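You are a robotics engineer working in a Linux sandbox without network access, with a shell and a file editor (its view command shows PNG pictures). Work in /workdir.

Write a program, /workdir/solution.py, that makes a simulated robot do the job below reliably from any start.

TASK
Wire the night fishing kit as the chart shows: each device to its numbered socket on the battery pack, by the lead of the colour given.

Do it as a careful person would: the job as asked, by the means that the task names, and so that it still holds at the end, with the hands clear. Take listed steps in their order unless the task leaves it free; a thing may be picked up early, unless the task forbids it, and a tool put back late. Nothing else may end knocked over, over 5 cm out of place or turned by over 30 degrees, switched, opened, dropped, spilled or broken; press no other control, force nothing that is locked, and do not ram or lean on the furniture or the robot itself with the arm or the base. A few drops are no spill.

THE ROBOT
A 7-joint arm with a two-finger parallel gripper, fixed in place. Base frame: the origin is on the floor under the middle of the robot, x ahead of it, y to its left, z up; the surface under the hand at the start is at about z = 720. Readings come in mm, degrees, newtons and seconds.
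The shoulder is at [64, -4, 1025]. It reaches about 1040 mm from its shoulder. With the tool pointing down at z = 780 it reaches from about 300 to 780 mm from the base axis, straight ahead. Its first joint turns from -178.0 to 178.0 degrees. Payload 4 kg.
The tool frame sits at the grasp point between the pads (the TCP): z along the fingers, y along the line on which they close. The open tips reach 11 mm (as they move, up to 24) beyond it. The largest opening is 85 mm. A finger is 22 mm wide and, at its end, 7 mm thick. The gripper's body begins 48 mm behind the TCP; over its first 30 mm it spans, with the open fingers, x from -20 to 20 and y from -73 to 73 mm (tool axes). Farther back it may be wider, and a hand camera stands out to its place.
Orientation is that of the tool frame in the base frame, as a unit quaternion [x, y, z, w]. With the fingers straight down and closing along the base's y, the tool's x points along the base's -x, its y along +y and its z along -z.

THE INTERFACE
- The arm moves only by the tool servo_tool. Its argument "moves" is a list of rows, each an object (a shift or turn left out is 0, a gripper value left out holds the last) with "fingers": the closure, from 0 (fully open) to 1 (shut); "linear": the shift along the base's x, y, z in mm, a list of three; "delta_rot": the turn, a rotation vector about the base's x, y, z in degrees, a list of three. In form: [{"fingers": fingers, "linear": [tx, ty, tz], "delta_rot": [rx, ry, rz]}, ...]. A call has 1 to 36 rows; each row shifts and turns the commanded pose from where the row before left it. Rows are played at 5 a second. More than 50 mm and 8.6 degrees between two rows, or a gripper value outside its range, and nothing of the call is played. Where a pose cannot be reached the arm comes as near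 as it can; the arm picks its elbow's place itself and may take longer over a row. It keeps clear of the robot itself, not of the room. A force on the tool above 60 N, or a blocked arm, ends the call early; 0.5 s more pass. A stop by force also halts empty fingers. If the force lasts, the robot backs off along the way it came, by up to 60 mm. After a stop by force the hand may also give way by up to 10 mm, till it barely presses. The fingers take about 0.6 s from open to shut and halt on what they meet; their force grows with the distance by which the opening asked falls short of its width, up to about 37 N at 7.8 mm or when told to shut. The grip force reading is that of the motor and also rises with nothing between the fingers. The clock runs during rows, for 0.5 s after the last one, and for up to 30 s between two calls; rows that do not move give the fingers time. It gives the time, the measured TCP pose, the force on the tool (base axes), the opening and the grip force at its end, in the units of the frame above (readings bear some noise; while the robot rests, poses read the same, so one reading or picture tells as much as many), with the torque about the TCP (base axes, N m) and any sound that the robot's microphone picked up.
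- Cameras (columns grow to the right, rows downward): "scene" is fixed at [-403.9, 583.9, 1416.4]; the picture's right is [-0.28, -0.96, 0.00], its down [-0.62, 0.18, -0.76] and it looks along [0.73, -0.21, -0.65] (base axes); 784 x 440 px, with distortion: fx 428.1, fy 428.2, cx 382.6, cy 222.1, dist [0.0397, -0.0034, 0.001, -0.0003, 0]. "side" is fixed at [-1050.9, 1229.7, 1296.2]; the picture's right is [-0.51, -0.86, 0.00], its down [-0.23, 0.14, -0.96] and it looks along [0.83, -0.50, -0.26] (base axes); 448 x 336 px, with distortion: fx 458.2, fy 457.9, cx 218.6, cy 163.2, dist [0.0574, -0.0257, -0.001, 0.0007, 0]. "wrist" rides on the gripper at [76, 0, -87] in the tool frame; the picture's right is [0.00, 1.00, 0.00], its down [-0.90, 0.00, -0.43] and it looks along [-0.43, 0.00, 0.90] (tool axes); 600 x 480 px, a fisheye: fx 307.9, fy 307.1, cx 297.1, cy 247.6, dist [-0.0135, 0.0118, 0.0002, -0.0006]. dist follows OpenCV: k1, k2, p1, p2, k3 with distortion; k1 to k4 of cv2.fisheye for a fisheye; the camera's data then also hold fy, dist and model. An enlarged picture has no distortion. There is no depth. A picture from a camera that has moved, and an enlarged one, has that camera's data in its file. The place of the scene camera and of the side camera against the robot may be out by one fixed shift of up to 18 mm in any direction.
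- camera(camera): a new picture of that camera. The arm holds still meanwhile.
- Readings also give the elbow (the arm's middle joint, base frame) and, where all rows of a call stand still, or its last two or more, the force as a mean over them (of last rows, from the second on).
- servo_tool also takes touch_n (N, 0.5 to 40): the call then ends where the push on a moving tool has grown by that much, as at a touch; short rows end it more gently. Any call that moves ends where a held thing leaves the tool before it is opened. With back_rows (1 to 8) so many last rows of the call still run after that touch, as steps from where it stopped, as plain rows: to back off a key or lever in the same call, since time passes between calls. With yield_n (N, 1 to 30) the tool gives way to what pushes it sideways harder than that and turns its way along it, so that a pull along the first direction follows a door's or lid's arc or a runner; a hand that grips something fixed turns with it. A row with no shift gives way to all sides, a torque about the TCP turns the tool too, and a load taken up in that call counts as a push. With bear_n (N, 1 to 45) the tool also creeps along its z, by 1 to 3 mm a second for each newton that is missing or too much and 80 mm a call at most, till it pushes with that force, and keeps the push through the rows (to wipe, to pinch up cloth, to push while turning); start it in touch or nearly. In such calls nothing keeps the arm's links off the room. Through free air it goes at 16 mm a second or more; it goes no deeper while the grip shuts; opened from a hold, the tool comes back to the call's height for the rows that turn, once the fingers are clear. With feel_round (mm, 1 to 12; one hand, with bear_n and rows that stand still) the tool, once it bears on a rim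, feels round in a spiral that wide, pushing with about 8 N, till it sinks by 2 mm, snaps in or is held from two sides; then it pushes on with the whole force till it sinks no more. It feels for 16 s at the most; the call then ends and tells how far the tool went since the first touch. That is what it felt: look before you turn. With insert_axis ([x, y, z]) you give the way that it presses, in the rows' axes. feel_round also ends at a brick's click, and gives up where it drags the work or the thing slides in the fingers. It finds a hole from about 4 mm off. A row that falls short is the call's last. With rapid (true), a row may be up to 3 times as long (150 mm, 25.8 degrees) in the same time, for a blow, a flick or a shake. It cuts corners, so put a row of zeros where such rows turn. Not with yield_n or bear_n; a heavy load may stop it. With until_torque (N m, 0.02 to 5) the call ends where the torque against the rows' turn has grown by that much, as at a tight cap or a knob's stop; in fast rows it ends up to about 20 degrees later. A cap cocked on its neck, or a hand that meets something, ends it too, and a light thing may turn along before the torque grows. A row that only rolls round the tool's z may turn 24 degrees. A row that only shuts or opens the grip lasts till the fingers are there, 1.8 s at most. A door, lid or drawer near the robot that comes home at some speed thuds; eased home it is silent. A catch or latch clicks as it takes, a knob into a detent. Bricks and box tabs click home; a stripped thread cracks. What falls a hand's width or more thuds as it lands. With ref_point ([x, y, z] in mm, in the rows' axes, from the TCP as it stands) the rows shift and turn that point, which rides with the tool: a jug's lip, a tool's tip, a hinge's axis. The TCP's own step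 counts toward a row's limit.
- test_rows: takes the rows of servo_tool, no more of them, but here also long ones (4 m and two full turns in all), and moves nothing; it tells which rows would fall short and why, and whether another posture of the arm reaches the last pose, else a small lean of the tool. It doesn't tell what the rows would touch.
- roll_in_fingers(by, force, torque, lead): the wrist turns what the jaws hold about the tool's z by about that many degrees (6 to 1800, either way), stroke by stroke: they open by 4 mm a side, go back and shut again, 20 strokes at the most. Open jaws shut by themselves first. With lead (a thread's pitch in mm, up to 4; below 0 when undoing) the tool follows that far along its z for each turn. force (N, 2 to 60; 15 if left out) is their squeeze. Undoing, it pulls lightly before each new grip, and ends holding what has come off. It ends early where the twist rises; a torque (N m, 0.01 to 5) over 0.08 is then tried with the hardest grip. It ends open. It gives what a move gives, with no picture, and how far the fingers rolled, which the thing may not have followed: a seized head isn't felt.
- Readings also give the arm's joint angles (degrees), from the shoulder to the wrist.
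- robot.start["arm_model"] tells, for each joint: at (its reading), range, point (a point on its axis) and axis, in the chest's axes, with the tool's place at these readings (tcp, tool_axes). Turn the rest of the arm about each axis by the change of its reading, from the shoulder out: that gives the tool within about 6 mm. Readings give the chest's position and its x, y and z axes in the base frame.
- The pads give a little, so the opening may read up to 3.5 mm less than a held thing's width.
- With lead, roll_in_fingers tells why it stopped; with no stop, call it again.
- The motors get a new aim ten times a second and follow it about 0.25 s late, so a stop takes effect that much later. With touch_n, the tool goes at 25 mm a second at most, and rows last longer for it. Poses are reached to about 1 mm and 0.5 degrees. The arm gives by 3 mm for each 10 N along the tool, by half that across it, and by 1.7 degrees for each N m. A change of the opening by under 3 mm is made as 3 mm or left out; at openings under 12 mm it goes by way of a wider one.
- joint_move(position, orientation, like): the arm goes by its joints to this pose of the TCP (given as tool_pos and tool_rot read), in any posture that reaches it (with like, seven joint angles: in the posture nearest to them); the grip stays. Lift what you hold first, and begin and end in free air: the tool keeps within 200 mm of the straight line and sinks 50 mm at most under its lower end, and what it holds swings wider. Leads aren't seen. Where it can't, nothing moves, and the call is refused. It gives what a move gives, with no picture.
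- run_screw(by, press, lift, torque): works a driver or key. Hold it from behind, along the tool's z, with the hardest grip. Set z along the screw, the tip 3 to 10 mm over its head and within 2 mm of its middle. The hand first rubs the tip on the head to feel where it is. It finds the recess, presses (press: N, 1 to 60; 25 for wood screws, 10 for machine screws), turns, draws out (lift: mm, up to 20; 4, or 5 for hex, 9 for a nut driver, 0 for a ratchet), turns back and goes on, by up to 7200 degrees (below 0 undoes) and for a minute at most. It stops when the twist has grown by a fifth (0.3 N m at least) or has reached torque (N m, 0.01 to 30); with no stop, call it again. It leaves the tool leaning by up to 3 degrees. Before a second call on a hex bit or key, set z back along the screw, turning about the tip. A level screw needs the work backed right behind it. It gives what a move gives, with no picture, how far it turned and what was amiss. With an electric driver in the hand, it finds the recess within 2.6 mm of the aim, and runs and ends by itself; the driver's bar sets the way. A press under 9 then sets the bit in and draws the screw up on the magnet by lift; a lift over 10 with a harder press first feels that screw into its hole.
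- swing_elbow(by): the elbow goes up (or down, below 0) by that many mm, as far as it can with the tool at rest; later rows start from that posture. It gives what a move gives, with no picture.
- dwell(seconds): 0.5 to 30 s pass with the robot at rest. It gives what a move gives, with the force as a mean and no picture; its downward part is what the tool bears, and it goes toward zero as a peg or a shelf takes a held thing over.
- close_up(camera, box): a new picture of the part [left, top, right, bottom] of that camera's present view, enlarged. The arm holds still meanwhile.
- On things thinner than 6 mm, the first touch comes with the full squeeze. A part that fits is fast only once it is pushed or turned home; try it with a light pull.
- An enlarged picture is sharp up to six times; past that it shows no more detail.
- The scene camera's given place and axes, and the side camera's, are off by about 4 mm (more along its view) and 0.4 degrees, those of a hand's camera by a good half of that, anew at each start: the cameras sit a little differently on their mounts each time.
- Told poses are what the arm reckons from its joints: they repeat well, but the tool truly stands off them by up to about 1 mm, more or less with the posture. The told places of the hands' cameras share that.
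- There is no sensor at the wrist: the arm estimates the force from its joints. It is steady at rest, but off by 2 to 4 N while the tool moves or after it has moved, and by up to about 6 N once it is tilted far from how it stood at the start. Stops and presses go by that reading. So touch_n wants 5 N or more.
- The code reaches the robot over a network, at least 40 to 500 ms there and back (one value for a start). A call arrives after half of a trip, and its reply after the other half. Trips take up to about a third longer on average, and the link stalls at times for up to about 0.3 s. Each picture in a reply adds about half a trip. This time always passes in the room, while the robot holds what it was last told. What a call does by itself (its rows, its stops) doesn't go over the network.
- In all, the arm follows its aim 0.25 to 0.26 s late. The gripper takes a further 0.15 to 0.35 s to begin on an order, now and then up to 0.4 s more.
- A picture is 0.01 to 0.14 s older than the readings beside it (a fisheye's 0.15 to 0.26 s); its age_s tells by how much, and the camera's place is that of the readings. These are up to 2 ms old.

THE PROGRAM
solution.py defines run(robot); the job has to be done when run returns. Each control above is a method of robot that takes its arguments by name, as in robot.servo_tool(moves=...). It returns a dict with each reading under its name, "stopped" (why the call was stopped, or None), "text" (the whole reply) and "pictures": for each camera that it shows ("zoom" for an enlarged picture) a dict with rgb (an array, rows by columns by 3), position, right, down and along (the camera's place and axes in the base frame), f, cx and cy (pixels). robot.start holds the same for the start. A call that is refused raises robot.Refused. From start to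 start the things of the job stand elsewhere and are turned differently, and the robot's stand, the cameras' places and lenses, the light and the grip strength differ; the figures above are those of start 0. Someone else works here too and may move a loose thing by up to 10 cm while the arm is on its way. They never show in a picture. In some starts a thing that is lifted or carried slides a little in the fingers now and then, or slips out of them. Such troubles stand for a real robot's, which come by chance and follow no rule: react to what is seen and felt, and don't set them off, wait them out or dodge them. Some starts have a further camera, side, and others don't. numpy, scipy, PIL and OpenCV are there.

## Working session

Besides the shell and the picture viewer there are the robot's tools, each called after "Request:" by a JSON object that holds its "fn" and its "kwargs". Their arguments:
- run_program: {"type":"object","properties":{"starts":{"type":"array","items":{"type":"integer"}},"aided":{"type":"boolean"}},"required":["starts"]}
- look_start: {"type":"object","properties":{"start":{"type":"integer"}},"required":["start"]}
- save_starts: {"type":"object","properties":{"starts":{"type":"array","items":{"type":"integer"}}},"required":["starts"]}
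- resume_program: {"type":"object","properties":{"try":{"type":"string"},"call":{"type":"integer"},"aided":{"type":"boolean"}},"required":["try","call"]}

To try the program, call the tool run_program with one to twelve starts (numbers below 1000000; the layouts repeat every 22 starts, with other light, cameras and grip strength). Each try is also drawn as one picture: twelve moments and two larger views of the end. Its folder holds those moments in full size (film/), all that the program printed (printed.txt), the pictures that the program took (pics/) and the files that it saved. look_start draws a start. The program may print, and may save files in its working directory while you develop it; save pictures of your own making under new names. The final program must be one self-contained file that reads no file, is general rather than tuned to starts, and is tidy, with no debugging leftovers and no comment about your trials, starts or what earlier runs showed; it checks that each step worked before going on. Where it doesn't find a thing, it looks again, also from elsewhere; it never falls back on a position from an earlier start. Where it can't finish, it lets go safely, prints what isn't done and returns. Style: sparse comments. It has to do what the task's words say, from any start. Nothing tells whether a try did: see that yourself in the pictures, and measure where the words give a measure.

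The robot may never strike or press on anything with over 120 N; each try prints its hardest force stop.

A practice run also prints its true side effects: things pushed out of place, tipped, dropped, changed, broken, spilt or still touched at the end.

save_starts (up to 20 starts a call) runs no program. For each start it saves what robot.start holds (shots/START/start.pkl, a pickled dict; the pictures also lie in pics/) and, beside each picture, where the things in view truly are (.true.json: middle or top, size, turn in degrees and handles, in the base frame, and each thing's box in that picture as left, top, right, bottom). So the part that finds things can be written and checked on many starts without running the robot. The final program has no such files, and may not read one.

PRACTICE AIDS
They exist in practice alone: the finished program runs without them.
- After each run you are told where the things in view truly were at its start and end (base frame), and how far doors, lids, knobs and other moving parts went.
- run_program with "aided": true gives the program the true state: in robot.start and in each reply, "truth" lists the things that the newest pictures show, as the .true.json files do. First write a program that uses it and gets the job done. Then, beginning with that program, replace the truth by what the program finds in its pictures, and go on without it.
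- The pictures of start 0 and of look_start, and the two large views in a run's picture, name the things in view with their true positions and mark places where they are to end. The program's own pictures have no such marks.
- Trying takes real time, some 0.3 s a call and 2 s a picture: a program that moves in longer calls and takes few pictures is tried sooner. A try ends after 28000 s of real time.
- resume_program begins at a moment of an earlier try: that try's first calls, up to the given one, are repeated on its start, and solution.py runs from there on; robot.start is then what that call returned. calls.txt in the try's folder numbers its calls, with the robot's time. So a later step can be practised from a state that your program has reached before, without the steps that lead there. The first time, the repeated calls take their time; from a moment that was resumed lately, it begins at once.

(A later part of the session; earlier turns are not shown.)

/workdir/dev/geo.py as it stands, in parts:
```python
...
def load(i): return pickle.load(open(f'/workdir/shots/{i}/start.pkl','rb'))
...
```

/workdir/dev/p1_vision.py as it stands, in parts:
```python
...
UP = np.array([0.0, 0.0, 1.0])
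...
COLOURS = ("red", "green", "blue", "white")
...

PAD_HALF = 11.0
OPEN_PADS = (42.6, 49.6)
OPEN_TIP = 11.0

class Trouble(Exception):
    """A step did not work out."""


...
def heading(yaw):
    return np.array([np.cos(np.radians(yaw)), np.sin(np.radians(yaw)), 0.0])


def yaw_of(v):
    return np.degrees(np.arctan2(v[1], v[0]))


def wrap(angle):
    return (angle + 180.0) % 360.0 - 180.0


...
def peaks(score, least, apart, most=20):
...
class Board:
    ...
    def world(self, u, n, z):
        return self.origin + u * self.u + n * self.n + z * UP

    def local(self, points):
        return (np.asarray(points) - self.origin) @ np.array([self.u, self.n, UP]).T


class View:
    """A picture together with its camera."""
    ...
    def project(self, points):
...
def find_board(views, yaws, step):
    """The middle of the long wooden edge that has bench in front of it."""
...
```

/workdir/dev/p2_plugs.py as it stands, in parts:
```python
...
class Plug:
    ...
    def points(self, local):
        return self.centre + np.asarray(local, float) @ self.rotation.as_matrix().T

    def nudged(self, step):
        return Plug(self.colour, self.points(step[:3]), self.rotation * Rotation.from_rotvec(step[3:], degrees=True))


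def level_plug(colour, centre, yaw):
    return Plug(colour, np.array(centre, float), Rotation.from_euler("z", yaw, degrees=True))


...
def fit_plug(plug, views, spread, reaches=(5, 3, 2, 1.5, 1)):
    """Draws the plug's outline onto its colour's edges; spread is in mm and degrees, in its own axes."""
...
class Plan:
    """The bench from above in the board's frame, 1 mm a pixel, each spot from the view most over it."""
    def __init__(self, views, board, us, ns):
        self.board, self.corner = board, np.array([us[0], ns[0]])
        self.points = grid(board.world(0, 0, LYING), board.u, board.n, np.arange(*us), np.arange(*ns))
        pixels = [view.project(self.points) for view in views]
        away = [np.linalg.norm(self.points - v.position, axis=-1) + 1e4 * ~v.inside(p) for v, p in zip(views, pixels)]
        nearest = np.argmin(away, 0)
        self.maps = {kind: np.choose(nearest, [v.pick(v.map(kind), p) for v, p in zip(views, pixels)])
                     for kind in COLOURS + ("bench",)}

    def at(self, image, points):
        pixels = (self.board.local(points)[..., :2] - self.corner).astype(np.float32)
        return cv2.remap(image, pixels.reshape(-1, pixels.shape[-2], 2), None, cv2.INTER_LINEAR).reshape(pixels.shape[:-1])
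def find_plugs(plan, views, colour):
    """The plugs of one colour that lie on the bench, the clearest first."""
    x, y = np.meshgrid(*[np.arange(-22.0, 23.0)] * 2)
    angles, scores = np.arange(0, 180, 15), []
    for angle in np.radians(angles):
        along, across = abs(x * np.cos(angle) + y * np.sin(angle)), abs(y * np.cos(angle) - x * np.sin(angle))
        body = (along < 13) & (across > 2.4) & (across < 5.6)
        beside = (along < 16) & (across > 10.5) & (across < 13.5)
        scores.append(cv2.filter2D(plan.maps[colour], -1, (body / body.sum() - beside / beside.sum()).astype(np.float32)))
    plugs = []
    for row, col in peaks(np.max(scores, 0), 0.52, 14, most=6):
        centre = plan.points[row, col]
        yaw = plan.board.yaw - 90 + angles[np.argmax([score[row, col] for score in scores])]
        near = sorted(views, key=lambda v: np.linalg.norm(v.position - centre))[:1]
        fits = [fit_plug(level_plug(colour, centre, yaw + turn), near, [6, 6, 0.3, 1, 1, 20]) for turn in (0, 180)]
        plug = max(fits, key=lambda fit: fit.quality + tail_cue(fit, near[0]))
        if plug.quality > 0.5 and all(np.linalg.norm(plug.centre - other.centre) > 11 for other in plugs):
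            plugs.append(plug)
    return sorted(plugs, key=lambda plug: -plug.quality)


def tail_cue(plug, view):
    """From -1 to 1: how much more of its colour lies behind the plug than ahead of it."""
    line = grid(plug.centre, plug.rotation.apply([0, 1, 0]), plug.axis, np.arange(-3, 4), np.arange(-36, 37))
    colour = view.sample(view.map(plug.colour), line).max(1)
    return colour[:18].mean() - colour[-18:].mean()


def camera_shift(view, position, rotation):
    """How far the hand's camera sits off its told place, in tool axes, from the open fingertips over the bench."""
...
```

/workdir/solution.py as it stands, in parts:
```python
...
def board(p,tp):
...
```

View /workdir/v/a.png

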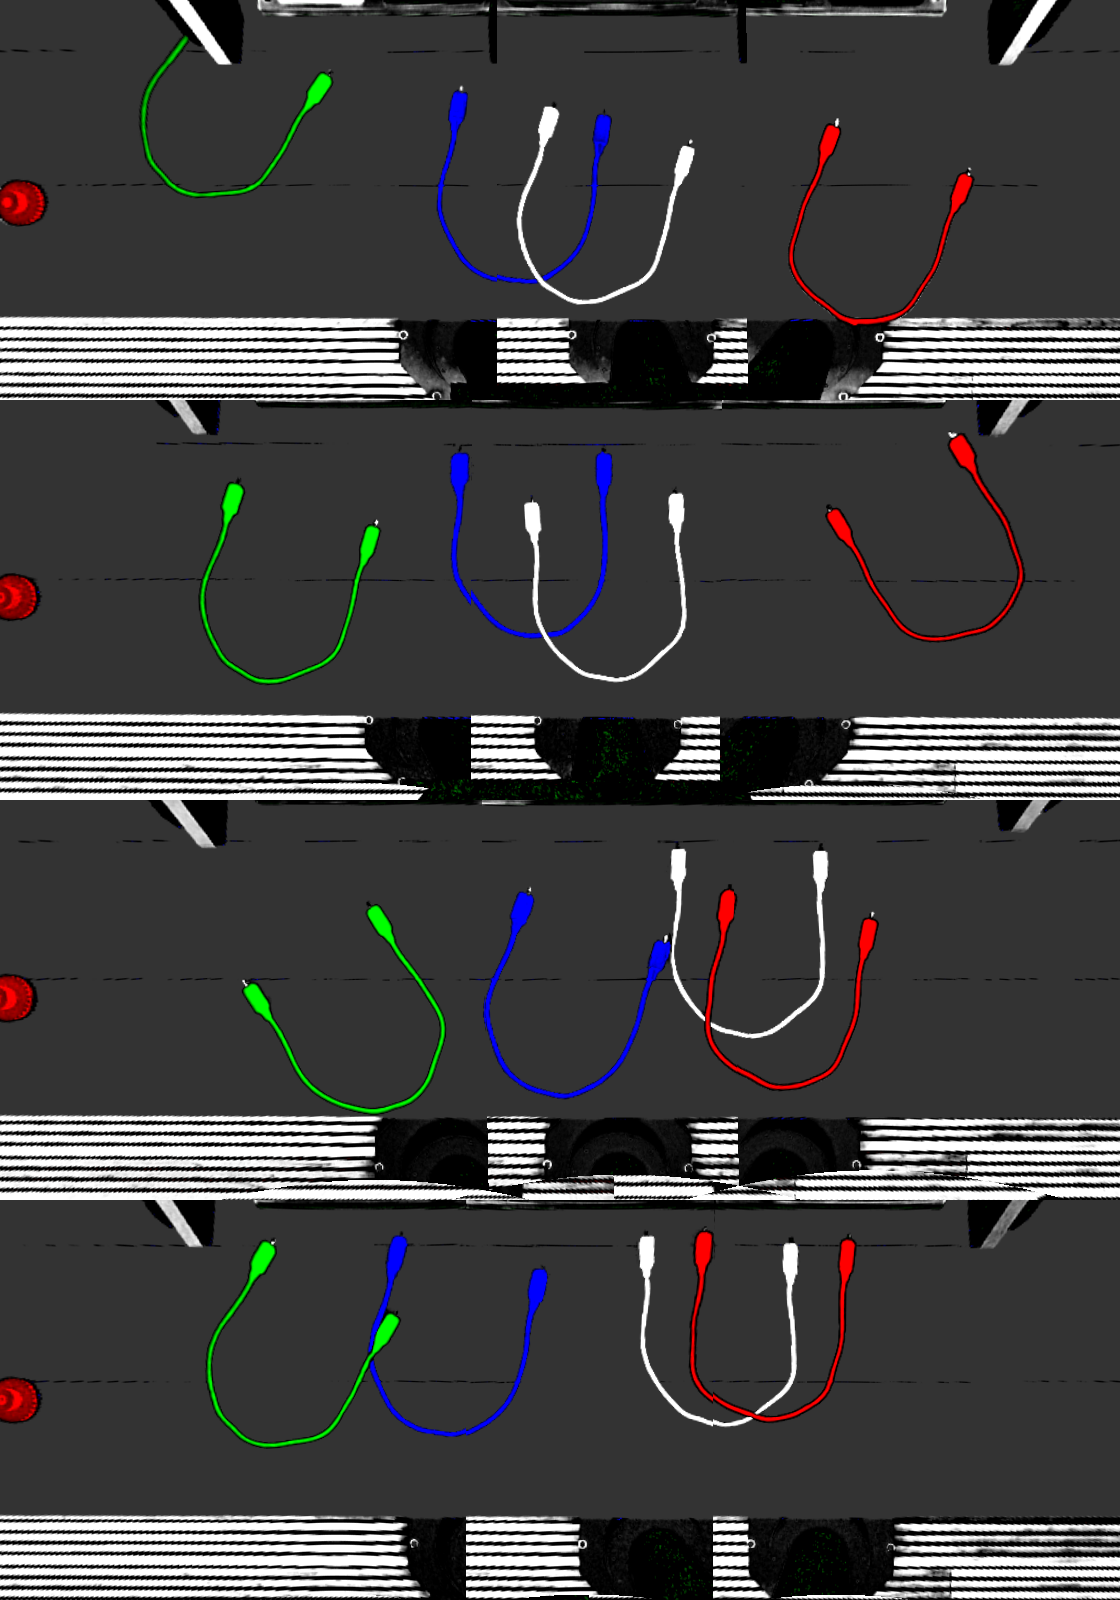

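```bash
cd /workdir && cat > dev/t10.py <<'E'
import sys,time,glob,json; sys.path.insert(0,'dev')
from geo import load,loadpic
from p2_plugs import *
np.set_printoptions(precision=2,suppress=True,linewidth=220)
S=[];out=[]
for i in range(24):
    s=load(i); v=View(s['pictures']['wrist']); R=Rotation.from_quat(s['tool_rot']); P=np.array(s['tool_pos'])
    sh,q=camera_shift(v,P,R); print(i,sh,round(q,2),R.inv().apply(v.position-P),s['width']); S.append(np.r_[sh,q])
    im=cv2.resize(v.rgb.astype(np.uint8)[:,:,::-1],None,fx=3,fy=3,interpolation=cv2.INTER_CUBIC)
    path=np.array([[11,49.6,-1],[11,49.6,11],[11,42.6,11],[-11,42.6,11],[-11,42.6,-1]])
    for sg in(-1,1):
        px=v.project(P+R.apply(path*[1,sg,1]-sh))*3+1
        cv2.polylines(im,[(px*16).astype(np.int32)],False,(0,0,255),1,cv2.LINE_AA,4)
    out.append(np.hstack([im[810:1080,450:660],im[810:1080,1140:1350]]))
S=np.array(S); g=S[:,3]>.6; print(S[g].mean(0),S[g].std(0))
cv2.imwrite('v/a.png',np.vstack([np.hstack(out[i:i+4]) for i in range(0,16,4)]))
E
python3 dev/t10.py
```

```text
0 [-0.09 -0.06  2.37] 0.33 [ 74.6   -0.25 -86.8 ] 85.2
1 [-5.2   1.73  7.14] 0.34 [ 76.2  -1.1 -86.6] 85.2
2 [ 1.34 -2.78  6.48] 0.55 [ 74.2  -0.1 -86.9] 85.1
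3 [ 0.6  -2.26  2.14] 0.53 [ 77.2   0.3 -86.6] 85.1
4 [-3.29  0.43 -2.95] 0.25 [ 76.43   0.63 -86.45] 85.3
5 [-0.11  0.86  0.09] 0.3 [ 76.5    0.37 -86.7 ] 85.1
6 [2.   1.51 2.67] 0.45 [ 75.77   1.2  -87.15] 85.3
7 [ 4.3  -2.02 -4.87] 0.49 [ 74.2   0.3 -86.6] 85.3
8 [-0.89 -1.28 -4.07] 0.32 [ 76.5   1.1 -86.6] 85.1
9 [ 6.58  3.99 -8.75] 0.23 [ 76.9    0.15 -86.7 ] 85.2
10 [-0.89  1.69  3.47] 0.47 [ 76.9    0.05 -86.6 ] 85.1
11 [-0.69  3.69  0.7 ] 0.46 [ 74.9  -0.4 -86.2] 85.1
12 [-0.46  0.66  3.78] 0.45 [ 75.2   0.6 -86.9] 85.2
13 [ 3.62 -1.28  0.07] 0.34 [ 75.42   1.25 -86.55] 85.2
14 [ 2.91  1.63 -1.2 ] 0.58 [ 74.7  -1.2 -86.4] 85.1
15 [0.76 1.25 2.4 ] 0.41 [ 75.1   0.5 -86.5] 85.1
16 [ 2.92 -3.16 -7.18] 0.45 [ 74.6    1.65 -85.  ] 85.2
17 [-3.82 -0.89 -1.55] 0.09 [ 74.9   1.1 -86.8] 85.2
18 [-1.18  2.19  1.2 ] 0.34 [ 76.3   -1.35 -86.8 ] 85.1
19 [-1.06 -1.7   0.29] 0.29 [ 74.53   0.52 -86.65] 85.3
20 [-1.08  1.75 -1.79] 0.44 [ 77.     1.15 -86.6 ] 85.2
21 [-0.57 -1.48  5.37] 0.39 [ 76.2  -0.9 -86.9] 85.0
22 [-0.96 -0.2   2.22] 0.37 [ 75.2    1.35 -86.7 ] 85.0
23 [-5.38 -4.13 -4.74] 0.25 [ 75.2   0.9 -86.7] 85.2
[nan nan nan nan] [nan nan nan nan]/workdir/dev/t10.py:15: RuntimeWarning: Mean of empty slice.
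  S=np.array(S); g=S[:,3]>.6; print(S[g].mean(0),S[g].std(0))
numpy/_core/_methods.py:136: RuntimeWarning: invalid value encountered in divide
  ret = um.true_divide(
numpy/_core/_methods.py:222: RuntimeWarning: Degrees of freedom <= 0 for slice
  ret = _var(a, axis=axis, dtype=dtype, out=out, ddof=ddof,
numpy/_core/_methods.py:180: RuntimeWarning: invalid value encountered in divide
  arrmean = um.true_divide(arrmean, div, out=arrmean,
numpy/_core/_methods.py:211: RuntimeWarning: invalid value encountered in divide
  ret = um.true_divide(
```

View /workdir/v/a.png

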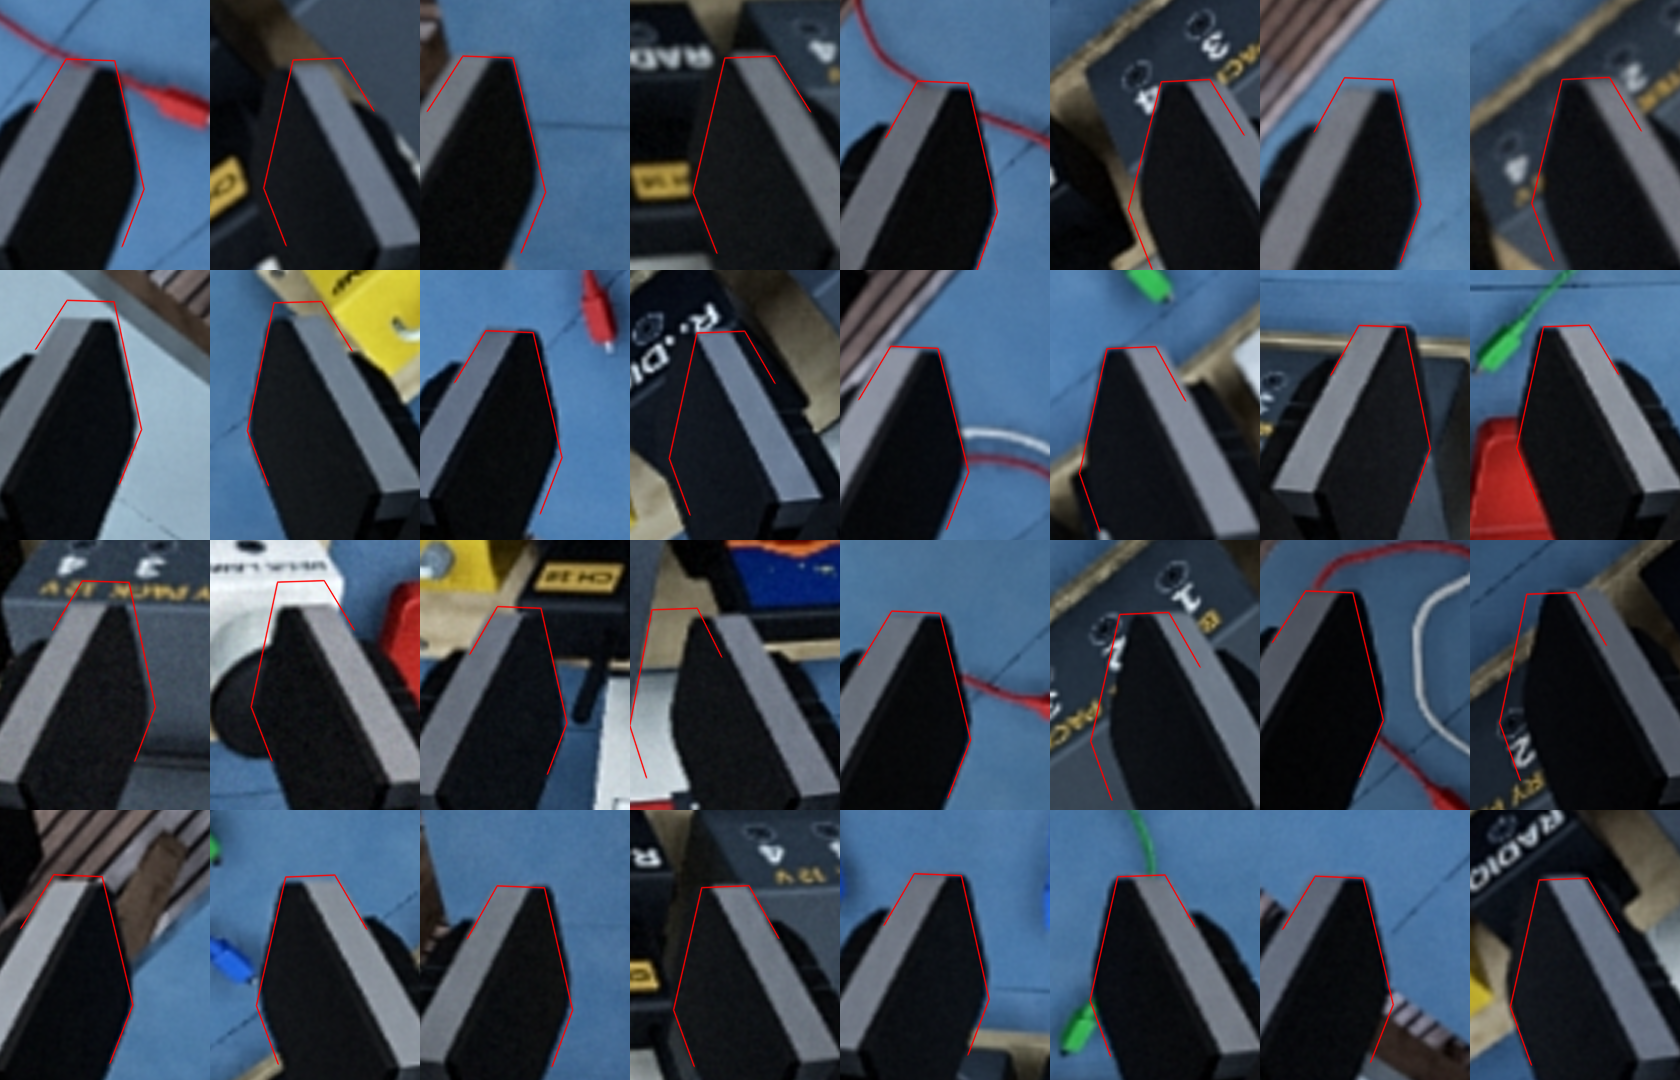

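```bash
cd /workdir && for s in 7 9 11 13; do echo == $s; cut -c1-200 runs/006_start$s/log.txt | head -14; done; python3 -c "
import pickle
s=pickle.load(open('shots/0/start.pkl','rb')); print(s.keys()); print([(j['range']) for j in s['arm_model']['joints']] if 'joints' in s['arm_model'] else s['arm_model']); print({k:v for k,v in s['pictures']['wrist'].items() if k!='rgb'})"; cat runs/006_start7/pics/016_zoom.json; grep -n -i "snap\|sank\|feel" -r runs/004_start0/*.txt | cut -c1-700
```

```text
== 7
jm 15.2 [-0.1 -0.2  0.3] [ 0.1 -0.2  0.2] [25.5, -4.1, 6.8, 141.1, -62.7, -16.7, -129.5] [35.8, -17.9, 1444.9] None []
 21.4 [-0.2  0.3  0.7] [ 0.1 -0.1  0.2] [24.0, 32.8, -23.1, 81.2, -173.0, -74.0, -46.4] [269.1, 86.1, 1379.9] None [' [130.0, -270.0]']
 24.9 [0.  0.5 0.1] [ 0.1 -0.2  0.2] [-20.8, 23.2, -40.2, 101.1, -166.9, -69.0, -23.5] [209.0, -64.0, 1413.2] None [' [160.0, -250.0]']
 28.6 [-0.2  0.6 -0.2] [0.  0.1 0.2] [-48.4, 26.9, -33.8, 94.0, -162.2, -72.1, 9.9] [178.8, -143.9, 1401.7] None [' [190.0, -210.0]']
 31.7 [-0.2  1.2  0.2] [ 0.1  0.2 -0.1] [-54.8, 33.8, -39.3, 120.0, -130.4, -13.8, -21.9] [187.1, -192.1, 1376.9] None [' [190.0, -220.0]']
 35.5 [0.1 1.3 0.5] [ 0.1  0.2 -0.1] [-12.1, 25.0, -12.3, 127.3, -127.3, -5.4, -49.8] [231.9, -41.9, 1407.0] None [' [170.0, -250.0]']
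 39.1 [0.4 1.3 0.4] [ 0.   0.2 -0.1] [25.3, 26.5, 3.2, 122.7, -134.3, -11.1, -66.3] [231.9, 75.1, 1401.0] None [' [140.0, -270.0]']
 42.6 [0.1 1.1 0.2] [ 0.1  0.2 -0.1] [41.0, 33.2, -0.1, 108.2, -139.0, -25.0, -76.8] [236.8, 146.9, 1376.9] None [' [130.0, -280.0]']
 46.9 [-0.2  1.4 -0.2] [ 0.1 -0.2  0.2] [-6.7, 17.1, -23.3, 132.0, -156.9, -23.9, -35.4] [179.8, -19.9, 1428.1] None [' [150.0, -260.0]']
 51.8 [0.5 1.  0.2] [-0.  -0.1 -0.1] [15.8, 31.8, -1.4, 120.2, -167.0, -36.0, -148.2] [275.0, 55.2, 1382.1] None [': [30.0, -360.0]']
 54.9 [0.1 0.8 0.4] [-0.1  0.2  0. ] [11.5, 28.8, -10.6, 129.1, -143.4, -25.6, -114.4] [259.1, 35.1, 1394.0] None [': [90.0, -330.0]']
 58.0 [0.4 1.  0.5] [-0.3 -0.1 -0.3] [-4.7, 27.9, -22.8, 135.8, -121.4, -15.7, -71.5] [253.8, -21.9, 1398.1] None [' [150.0, -270.0]']
 61.1 [0.4 1.1 0.7] [-0.2  0.1  0.1] [-35.8, 40.3, -54.6, 131.4, -120.4, -28.5, -4.1] [273.0, -163.0, 1348.9] None [' [220.0, -200.0]']
 64.3 [0.3 0.7 0.6] [-0.1  0.1 -0.1] [-42.0, 57.3, -72.5, 121.6, -121.9, -54.5, 56.7] [314.0, -242.0, 1256.9] None [' [280.0, -130.0]']
== 9
jm 12.4 [ 0.1 -0.4  0.3] [-0.1  0.   0.2] [-82.5, -13.2, -76.2, 137.9, -120.8, 15.3, -64.2] [35.9, 100.1, 1433.1] None []
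 15.8 [ 0.  -0.1  0. ] [-0.1  0.3  0.2] [2.5, 43.7, -60.5, 81.0, -149.3, -80.8, -62.7] [347.0, 3.9, 1333.2] None [' [130.0, -260.0]']
 18.4 [0.5 0.4 0.3] [-0.1  0.1  0.2] [-38.3, 36.9, -69.1, 98.0, -148.9, -77.5, -38.0] [249.0, -160.9, 1365.0] None [' [160.0, -250.0]']
 21.1 [-0.5  0.9  0.4] [0.  0.1 0.2] [-65.1, 43.5, -68.6, 88.1, -139.9, -84.9, -7.4] [171.9, -262.1, 1334.2] None [' [200.0, -200.0]']
 23.2 [0.2 1.1 0.4] [ 0.   0.  -0.2] [-67.7, 45.7, -59.5, 114.8, -110.4, -29.2, -34.7] [164.8, -278.1, 1323.0] None [' [200.0, -220.0]']
 25.3 [0.7 0.8 0.8] [ 0.   0.  -0.1] [-44.2, 37.3, -52.3, 123.1, -97.6, -26.8, -70.1] [235.1, -180.8, 1362.0] None [' [170.0, -240.0]']
 27.4 [0.2 1.3 0.3] [ 0.   0.  -0.1] [-18.7, 38.8, -52.4, 120.6, -96.2, -38.2, -92.9] [304.0, -91.1, 1355.9] None [' [150.0, -270.0]']
 29.5 [0.  0.9 0. ] [ 0.   0.  -0.1] [3.5, 45.0, -52.1, 108.0, -101.6, -50.6, -100.0] [354.0, 10.0, 1325.9] None [': [80.0, -270.0]']
 32.2 [0.4 0.8 0.1] [0.2 0.  0. ] [-43.3, 34.9, -69.4, 129.2, -121.1, -42.7, -66.2] [225.0, -168.9, 1373.1] None [' [160.0, -260.0]']
 36.8 [0.7 0.8 0.5] [ 0.   0.1 -0.3] [-10.4, 37.0, -31.7, 117.8, -142.3, -44.1, -168.1] [305.9, -51.0, 1362.9] None [': [40.0, -360.0]']
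 39.5 [0.5 0.7 0.2] [ 0.1  0.  -0.1] [-15.3, 35.8, -40.2, 127.2, -120.8, -38.1, -131.2] [291.9, -71.0, 1368.1] None [': [90.0, -330.0]']
 42.3 [0.5 0.8 0.8] [ 0.   0.1 -0.2] [-30.6, 37.8, -51.3, 133.1, -106.3, -31.9, -79.7] [275.1, -136.1, 1359.7] None [' [160.0, -260.0]']
 45.0 [0.4 1.1 0.5] [-0.  -0.1  0.2] [-46.9, 50.8, -68.1, 128.6, -112.2, -41.8, -6.3] [272.8, -242.0, 1295.9] None [' [230.0, -190.0]']
 47.8 [0.4 0.9 0.6] [ 0.  -0.1  0.1] [-47.3, 64.9, -79.6, 118.8, -117.2, -63.9, 57.8] [309.1, -285.1, 1209.1] None [' [290.0, -130.0]']
== 11
jm 12.7 [-0.1 -0.4  0.5] [-0.2 -0.1  0.1] [21.3, 24.5, -43.7, 112.3, -76.9, -23.6, -100.3] [220.9, 54.9, 1410.0] None []
 16.0 [-0.4 -0.   0.5] [-0.2  0.   0. ] [61.2, 62.1, -55.4, 33.5, -138.5, -102.6, -43.3] [245.0, 320.0, 1226.0] None [' [140.0, -220.0]']
 18.6 [-0.  -0.3  0.3] [-0.1  0.1  0. ] [28.1, 53.7, -59.8, 59.7, -139.8, -94.1, -30.5] [360.1, 150.8, 1277.9] None [' [160.0, -220.0]']
 21.3 [-0.1 -0.1  0.1] [-0.1  0.1  0. ] [8.4, 57.0, -58.4, 50.0, -134.8, -98.8, -3.2] [408.2, 42.8, 1258.1] None [' [190.0, -190.0]']
 23.3 [ 0.2 -0.3  0.8] [-0.   0.1  0.1] [-1.6, 58.2, -57.9, 84.1, -117.1, -43.6, -25.5] [414.0, -17.9, 1251.1] None [' [190.0, -200.0]']
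 25.5 [ 0.3 -0.4  0.5] [-0.   0.1  0.1] [14.5, 52.9, -52.1, 90.4, -112.9, -41.1, -47.0] [384.0, 76.0, 1282.0] None [' [170.0, -220.0]']
 27.6 [-0.1 -0.4 -0.2] [-0.   0.1  0.1] [33.2, 53.1, -49.2, 87.2, -110.5, -45.9, -63.1] [342.9, 175.9, 1282.1] None [' [150.0, -240.0]']
 29.7 [ 0.  -1.1 -0.3] [-0.   0.1  0.1] [51.6, 57.3, -47.1, 74.8, -111.9, -54.1, -69.5] [284.1, 271.1, 1256.1] None [' [140.0, -240.0]']
 32.4 [-0.8 -0.3 -0.3] [ 0.1 -0.   0.1] [17.8, 48.1, -59.0, 98.4, -124.6, -54.9, -51.1] [357.0, 86.1, 1310.0] None [' [160.0, -240.0]']
 37.0 [-0.4  0.   0.7] [ 0.1  0.2 -0.1] [41.4, 50.8, -26.9, 82.6, -148.3, -61.6, -152.8] [307.0, 210.1, 1293.0] None [': [40.0, -350.0]']
 39.7 [-0.6  0.2  0.6] [-0.2 -0.  -0.1] [34.5, 49.2, -38.7, 94.3, -129.7, -53.3, -110.2] [324.0, 172.9, 1302.9] None [' [100.0, -300.0]']
 42.5 [-0.4 -0.5  0.5] [-0.1 -0.1  0.2] [21.0, 52.1, -52.4, 101.3, -118.7, -47.7, -56.1] [370.1, 111.0, 1287.0] None [' [160.0, -240.0]']
 45.2 [-0.9 -0.8 -0.2] [ 0.1 -0.2  0.2] [10.7, 63.6, -68.5, 96.3, -117.7, -58.0, 10.2] [429.0, 60.1, 1217.0] None [' [230.0, -170.0]']
 48.0 [-0.7 -0.4  0.3] [ 0.  -0.1  0. ] [13.0, 73.8, -78.8, 84.1, -117.3, -77.9, 73.8] [453.9, 80.0, 1148.9] None [' [290.0, -100.0]']
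== 13
jm 8.6 [-0.1  0.3  0.2] [-0.1  0.  -0.2] [33.0, 11.0, -6.9, 124.2, -89.7, -31.4, -116.4] [130.0, 38.8, 1437.9] None []
 12.8 [ 0.2 -0.1  0.1] [-0.1  0.1 -0.2] [30.9, 54.3, -40.2, 45.5, -155.2, -92.4, -58.5] [355.1, 167.8, 1273.9] None [' [120.0, -250.0]']
 15.9 [0.4 0.5 0.5] [-0.1  0.  -0.3] [-4.3, 36.9, -46.3, 83.3, -158.6, -77.3, -43.5] [306.9, -25.8, 1364.0] None [' [140.0, -250.0]']
 18.9 [-0.2  1.  -0.3] [-0.1  0.1 -0.2] [-36.9, 32.6, -46.4, 90.3, -157.2, -75.8, -14.1] [234.0, -139.0, 1382.0] None [' [170.0, -230.0]']
 21.6 [0.1 1.4 0.2] [0.1 0.2 0.2] [-29.1, 34.0, -33.9, 116.5, -116.4, -18.3, -54.4] [260.0, -117.9, 1376.0] None [' [170.0, -240.0]']
 24.4 [0.2 1.2 0.1] [0.1 0.  0.2] [-3.2, 33.8, -27.9, 113.8, -113.8, -24.3, -76.4] [290.9, -19.0, 1376.1] None [' [150.0, -260.0]']
 27.2 [0.1 1.2 0.1] [0.1 0.  0.1] [16.0, 40.2, -29.0, 100.9, -118.3, -37.3, -84.8] [320.1, 68.0, 1348.1] None [' [130.0, -270.0]']
 30.0 [-0.2  1.   0. ] [0.1 0.  0.1] [30.6, 50.4, -31.3, 79.7, -122.1, -51.6, -85.1] [340.0, 159.0, 1295.9] None [' [120.0, -260.0]']
 33.4 [0.4 1.3 0.3] [-0.2  0.  -0.2] [-0.3, 32.2, -42.8, 114.1, -136.0, -41.4, -70.2] [280.0, -7.9, 1382.8] None [' [140.0, -270.0]']
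 38.1 [0.5 1.8 0.1] [-0.1 -0.2  0.2] [22.2, 41.0, -12.0, 99.8, -163.3, -50.0, -163.7] [316.9, 99.0, 1343.1] None [': [20.0, -360.0]']
 41.0 [0.8 1.2 0.9] [-0.2  0.  -0.1] [18.1, 38.8, -22.5, 108.5, -143.1, -42.5, -125.6] [311.1, 75.9, 1354.1] None [': [80.0, -330.0]']
 43.9 [0.3 1.3 0.3] [-0.2  0.   0.1] [5.2, 38.3, -35.3, 117.3, -125.4, -33.2, -80.2] [317.0, 17.1, 1356.9] None [' [140.0, -270.0]']
 46.9 [0.5 1.4 0.7] [-0.2 -0.1  0.1] [-15.1, 48.2, -56.8, 116.2, -119.6, -39.2, -18.0] [357.0, -88.9, 1309.0] None [' [200.0, -210.0]']
 49.8 [0.3 1.  0.5] [-0.1 -0.   0. ] [-20.9, 63.0, -72.6, 106.6, -120.7, -60.3, 46.7] [403.9, -141.9, 1220.9] None [' [270.0, -140.0]']
dict_keys(['stopped', 'text', 't', 'tool_pos', 'tool_rot', 'ft_force', 'ft_torque', 'width', 'gripper_force', 'joint angles', 'elbow', 'chest position', 'chest axes', 'pictures', 'arm_model'])
{'at': [46.5, 15.72, 0.79, 90.37, -0.23, 73.9, 134.39], 'range': [[-175.0, 175.0], [-126.0, 126.0], [-175.0, 175.0], [2.0, 145.0], [-175.0, 175.0], [-117.0, 117.0], [-175.0, 175.0]], 'point': [[60.0, 0.0, -128.4], [63.9, -3.7, 0.0], [107.8, 33.3, 202.5], [142.4, 79.0, 405.0], [277.8, 226.8, 347.2], [348.8, 299.7, 317.9], [348.7, 299.9, 150.4]], 'axis': [[0.0, 0.0, 1.0], [-0.7253, 0.6884, 0.0], [-0.1865, -0.1965, -0.9626], [-0.7161, 0.6979, -0.0037], [-0.6714, -0.6874, 0.2771], [-0.7154, 0.6987, 0.0], [-0.0001, -0.0002, 1.0]], 'slides': [False, False, False, False, False, False, False], 'tcp': [348.7, 299.9, 8.4], 'tool_axes': [[-1.0, -0.0011, -0.0001], [-0.0011, 1.0, 0.0002], [0.0001, 0.0002, -1.0]]}
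{'position': array([ 273.9,  299.4, 1120. ]), 'right': array([-0.0017,  1.    ,  0.0016]), 'down': array([9.030e-01, 9.000e-04, 4.295e-01]), 'along': array([ 0.4295,  0.0021, -0.903 ]), 'f': 307.9, 'cx': 297.1, 'cy': 247.6, 'fy': 307.1, 'dist': array([-0.0135,  0.0118,  0.0002, -0.0006]), 'model': 'fisheye', 'age_s': 0.239}
{"position": [407.1, -158.5, 897.0], "right": [0.0003, 1.0, 0.0005], "down": [0.6393, -0.0005, 0.7691], "along": [0.7691, 0.0001, -0.6393], "f": 471.2, "cx": 293.5, "cy": 295.4, "age_s": 0.195}runs/004_start0/printed.txt:21:ins t: 65.4 | tool_pos: [383.0, 465.7, 791.1] | tool_rot: [-0.384, 0.919, 0.034, 0.079] | ft_force: [-0.3, -2.0, -0.8] | mean force: [-5.24, -6.8, 0.17] | ft_torque: [0.21, -0.14, 0.14] | width: 12.8 | gripper_force: 36.9 | joint angles: [41.0, 48.1, -25.6, 90.7, 34.2, 39.0, 142.2] | the tool went since the first touch: [5.9, 9.6, 8.7] | heard: snap | stopped in row 5: it sank and bears again, or is held from two sides; the commanded pose is now the measured one stopped in row 5: it sank and bears again, or is held from two sides; the commanded pose is now the measured one
```

```bash
cd /workdir && python3 - <<'E'
s=open('dev/p2_plugs.py').read()
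s=s.replace('''                     for kind in COLOURS + ("bench",)}
''','''                     for kind in COLOURS + ("bench",)}
        bare = cv2.morphologyEx((self.maps["bench"] > 0.5).astype(np.uint8), cv2.MORPH_OPEN, np.ones((5, 5)))
        self.bench = cv2.morphologyEx(bare, cv2.MORPH_CLOSE, cv2.getStructuringElement(cv2.MORPH_ELLIPSE, (39, 39)))
''')
a=s.index('    plugs = []\n    for row, col in peaks(np.max'); b=s.index('def tail_cue')
s=s[:a]+'''    fits = []
    for row, col in peaks(np.max(scores, 0) * plan.bench, 0.5, 14, most=6):
        centre = plan.points[row, col]
        yaw = plan.board.yaw - 90 + angles[np.argmax([score[row, col] for score in scores])]
        view = min(views, key=lambda v: np.linalg.norm(v.position - centre))
        ways = [fit_plug(level_plug(colour, centre, yaw + turn), [view], [6, 6, 0.3, 1, 1, 20]) for turn in (0, 180)]
        fits.append(max(ways, key=lambda way: way.quality + tail_cue(way, view)))
    plugs = []
    for plug in sorted(fits, key=lambda fit: -fit.quality):
        if plug.quality > 0.55 and not any(np.all(abs(other.local(plug.centre)[:2]) < [26, 10]) for other in plugs):
            plugs.append(plug)
    return plugs


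'''+s[b:]
s=s.replace('''    def nudged(self, step):''','''    def local(self, points):
        return (np.asarray(points) - self.centre) @ self.rotation.as_matrix()

    def nudged(self, step):''')
open('dev/p2_plugs.py','w').write(s)
E
cat > dev/p3_arm.py <<'E'
from p2_plugs import *


def tool_frame(yaw, tilt):
    """Fingers down and leaning towards yaw by tilt, with the camera behind them."""
    ahead, t = heading(yaw), np.radians(tilt)
    z = ahead * np.sin(t) - UP * np.cos(t)
    x = -ahead * np.cos(t) - UP * np.sin(t)
    return Rotation.from_matrix(np.column_stack([x, np.cross(z, x), z]))


def still(count):
    return [{"linear": [0.0, 0.0, 0.0]}] * count


class Arm:
    def __init__(self, robot):
        self.robot = robot
        self.facing = 0.0
        self.shift = np.zeros(3)
        self.note(robot.start)
        self.first = (View(robot.start["pictures"]["wrist"]), self.position, self.rotation)

    def note(self, reply):
        self.position = np.array(reply["tool_pos"], float)
        self.rotation = Rotation.from_quat(reply["tool_rot"])
        self.force = np.array(reply["ft_force"], float)
        self.width = reply["width"]
        self.joints = reply["joint angles"]
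        self.reply = reply  # DEV
        return reply

    def unwound(self, yaw):
        """That yaw, counted within the one turn that the wrist can make."""
        return self.facing + WRIST_MIDDLE + wrap(yaw - self.facing - WRIST_MIDDLE)

    @property
    def yaw(self):
        return self.unwound(yaw_of(self.rotation.apply([0, 1, 0])) - 90)

    @property
    def tilt(self):
        z = self.rotation.apply([0, 0, 1])
        return np.degrees(np.arctan2(z @ heading(self.yaw), -z[2]))

    def rows(self, position, yaw, tilt, step):
        yaw = self.unwound(yaw)
        count = int(max(np.linalg.norm(position - self.position) / step,
                        np.hypot(yaw - self.yaw, tilt - self.tilt) / 6.0)) + 1
        frames = [self.rotation] + [tool_frame(self.yaw + t * (yaw - self.yaw), self.tilt + t * (tilt - self.tilt))
                                    for t in np.arange(1, count + 1) / count]
        return [{"linear": ((position - self.position) / count).tolist(),
                 "delta_rot": (b * a.inv()).as_rotvec(degrees=True).tolist()} for a, b in zip(frames, frames[1:])]

    def move(self, position, yaw=None, tilt=None, step=35.0, touch=None, within=4.0):
        """Goes in a straight line. Tells whether it got there without being stopped."""
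        yaw, tilt = self.yaw if yaw is None else yaw, self.tilt if tilt is None else tilt
        guard = {"touch_n": touch} if touch else {}
        for _ in range(3):
            rows = self.rows(position, yaw, tilt, step) + still(2)
            for first in range(0, len(rows), 36):
                reply = self.note(self.robot.servo_tool(moves=rows[first:first + 36], **guard))
                if reply["stopped"]:
                    log("stopped", reply["stopped"], "short by", position - self.position, "force", self.force)  # DEV
                    return False
            turned = np.degrees((self.rotation * tool_frame(yaw, tilt).inv()).magnitude())
            if np.linalg.norm(position - self.position) < within and turned < 0.5 + within / 2:
                return True
        log("fell short", position - self.position, turned, self.joints, reply["text"][-300:])  # DEV
        return np.linalg.norm(position - self.position) < within + 1 and turned < 2 + within / 2

    def go(self, position, yaw=None, tilt=None, **how):
        if not self.move(position, yaw, tilt, **how):
            raise Trouble("the hand did not get to its place")

    def open(self, width):
        self.note(self.robot.servo_tool(moves=[{"fingers": 1.0 - width / FULL_OPENING}] + still(3)))

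    def shut(self):
        self.open(0.0)

    def view(self, picture):
        return View(picture, self.rotation.apply(self.shift))

    def look(self):
        return self.view(self.robot.camera(camera="wrist")["pictures"]["wrist"])

    def zoom(self, points):
        """An enlarged picture from the hand that takes in these points."""
        lens, position, rotation = self.first
        pixels = lens.project(position + rotation.apply(self.rotation.inv().apply(points - self.position) - self.shift))
        size = np.array(lens.rgb.shape[1::-1])
        half = np.clip(np.ptp(pixels, axis=0).max() / 2, 50, size.min() / 2)
        middle = np.clip((pixels.min(0) + pixels.max(0)) / 2, half, size - half)
        box = [int(v) for v in np.hstack([middle - half, middle + half])]
        return self.view(self.robot.close_up(camera="wrist", box=box)["pictures"]["zoom"])

    def zoom_at(self, point, radius):
        return self.zoom(point + radius * np.vstack([np.eye(3), -np.eye(3)]))
E
python3 - <<'E'
s=open('/workdir/dev/p1_vision.py').read()
s=s.replace('''PAD_HALF = 11.0
''','''FULL_OPENING = 85.0
WRIST_MIDDLE = 20.0
PAD_HALF = 11.0
''')
s=s.replace('''class Trouble(Exception):''','''LOG = []  # DEV
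def log(*words):  # DEV
    if not LOG: LOG.append(open("log.txt", "w")); np.set_printoptions(precision=1, suppress=True, linewidth=250)  # DEV
    print(*[round(float(w), 2) if isinstance(w, (float, np.floating)) else w for w in words], file=LOG[0], flush=True)  # DEV
class Trouble(Exception):''')
open('/workdir/dev/p1_vision.py','w').write(s)
E
cat > dev/build.py <<'E'
import sys,re
final='final' in sys.argv
last=[a for a in sys.argv[1:] if a.endswith('.py')] or ['dev/p4_job.py']
text=''
for f in ['dev/p1_vision.py','dev/p2_plugs.py','dev/p3_arm.py']+last:
    s=open(f).read(); s=re.sub(r'^from p\d_\w+ import \*\n','',s)
    text+=s
if final: text=''.join(l for l in text.splitlines(True) if not l.rstrip().endswith('# DEV'))
text=re.sub(r'\n{4,}','\n\n\n',text)
open('solution.py','w').write(text); compile(text,'solution.py','exec'); print(len(text.splitlines()),'lines')
E
cat > dev/x1.py <<'E'
from p3_arm import *


def run(robot):
    arm = Arm(robot)
    s, b = find_board([View(robot.start["pictures"]["scene"])], np.arange(-100, 101, 1.5), 4.0)
    arm.facing = b.yaw
    p = b.world(0, -170, 1000); az = yaw_of(p)
    r = arm.note(robot.joint_move(position=p.tolist(), orientation=tool_frame(b.yaw, 0).as_quat().tolist(), like=[az - 15, 30, -35, 90, -160, -70, -35]))
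    log("jm", r["t"], arm.joints)
    views = []
    for u in (-225, 0, 225):
        arm.go(b.world(u, -85, 960), b.yaw, -8); views.append(arm.look())
    s, b = find_board(views, b.yaw + np.arange(-3, 3.1, .5), 2.0)
    arm.go(b.world(0, -210, 840), b.yaw, 0)
    tips = arm.position + arm.rotation.apply([[0, 58, 5], [0, -58, 5]])
    arm.zoom(tips); log("cal", arm.position.tolist(), arm.rotation.as_quat().tolist(), arm.width)
    plan = Plan(views, b, (-600, 520), (-400, 0))
    plugs = [p for c in COLOURS for p in find_plugs(plan, views, c)]
    log(len(plugs), [round(p.quality, 2) for p in plugs])
    plug = min((p for p in plugs if p.quality > 0.9), key=lambda p: np.linalg.norm(p.centre - b.world(0, -170, 726)))
    log("plug", plug.colour, plug.centre.tolist(), plug.yaw)
    arm.open(24)
    arm.go(plug.centre + UP * 200, b.yaw, 0)
    for turn, tilt, up in ((0, 10, 80), (90, 0, 130), (-90, 0, 130), (0, -8, 230)):
        arm.go(plug.centre + UP * up + (heading(b.yaw) * 63 if up > 200 else 0), b.yaw + turn, tilt, within=1.0)
        arm.zoom_at(plug.centre, 32); log("view", arm.position.tolist(), arm.rotation.as_quat().tolist())
    arm.open(85)
    for u in (-70, 70):
        arm.go(b.world(u, -75, 850), b.yaw, 25); arm.zoom(np.array([b.world(u - 110, 0, 790), b.world(u + 110, 0, 790)]))
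        log("face", arm.position.tolist(), arm.rotation.as_quat().tolist())
    log("board", b.origin.tolist(), b.yaw)
E
python3 dev/build.py dev/x1.py
```

```text
658 lines
```

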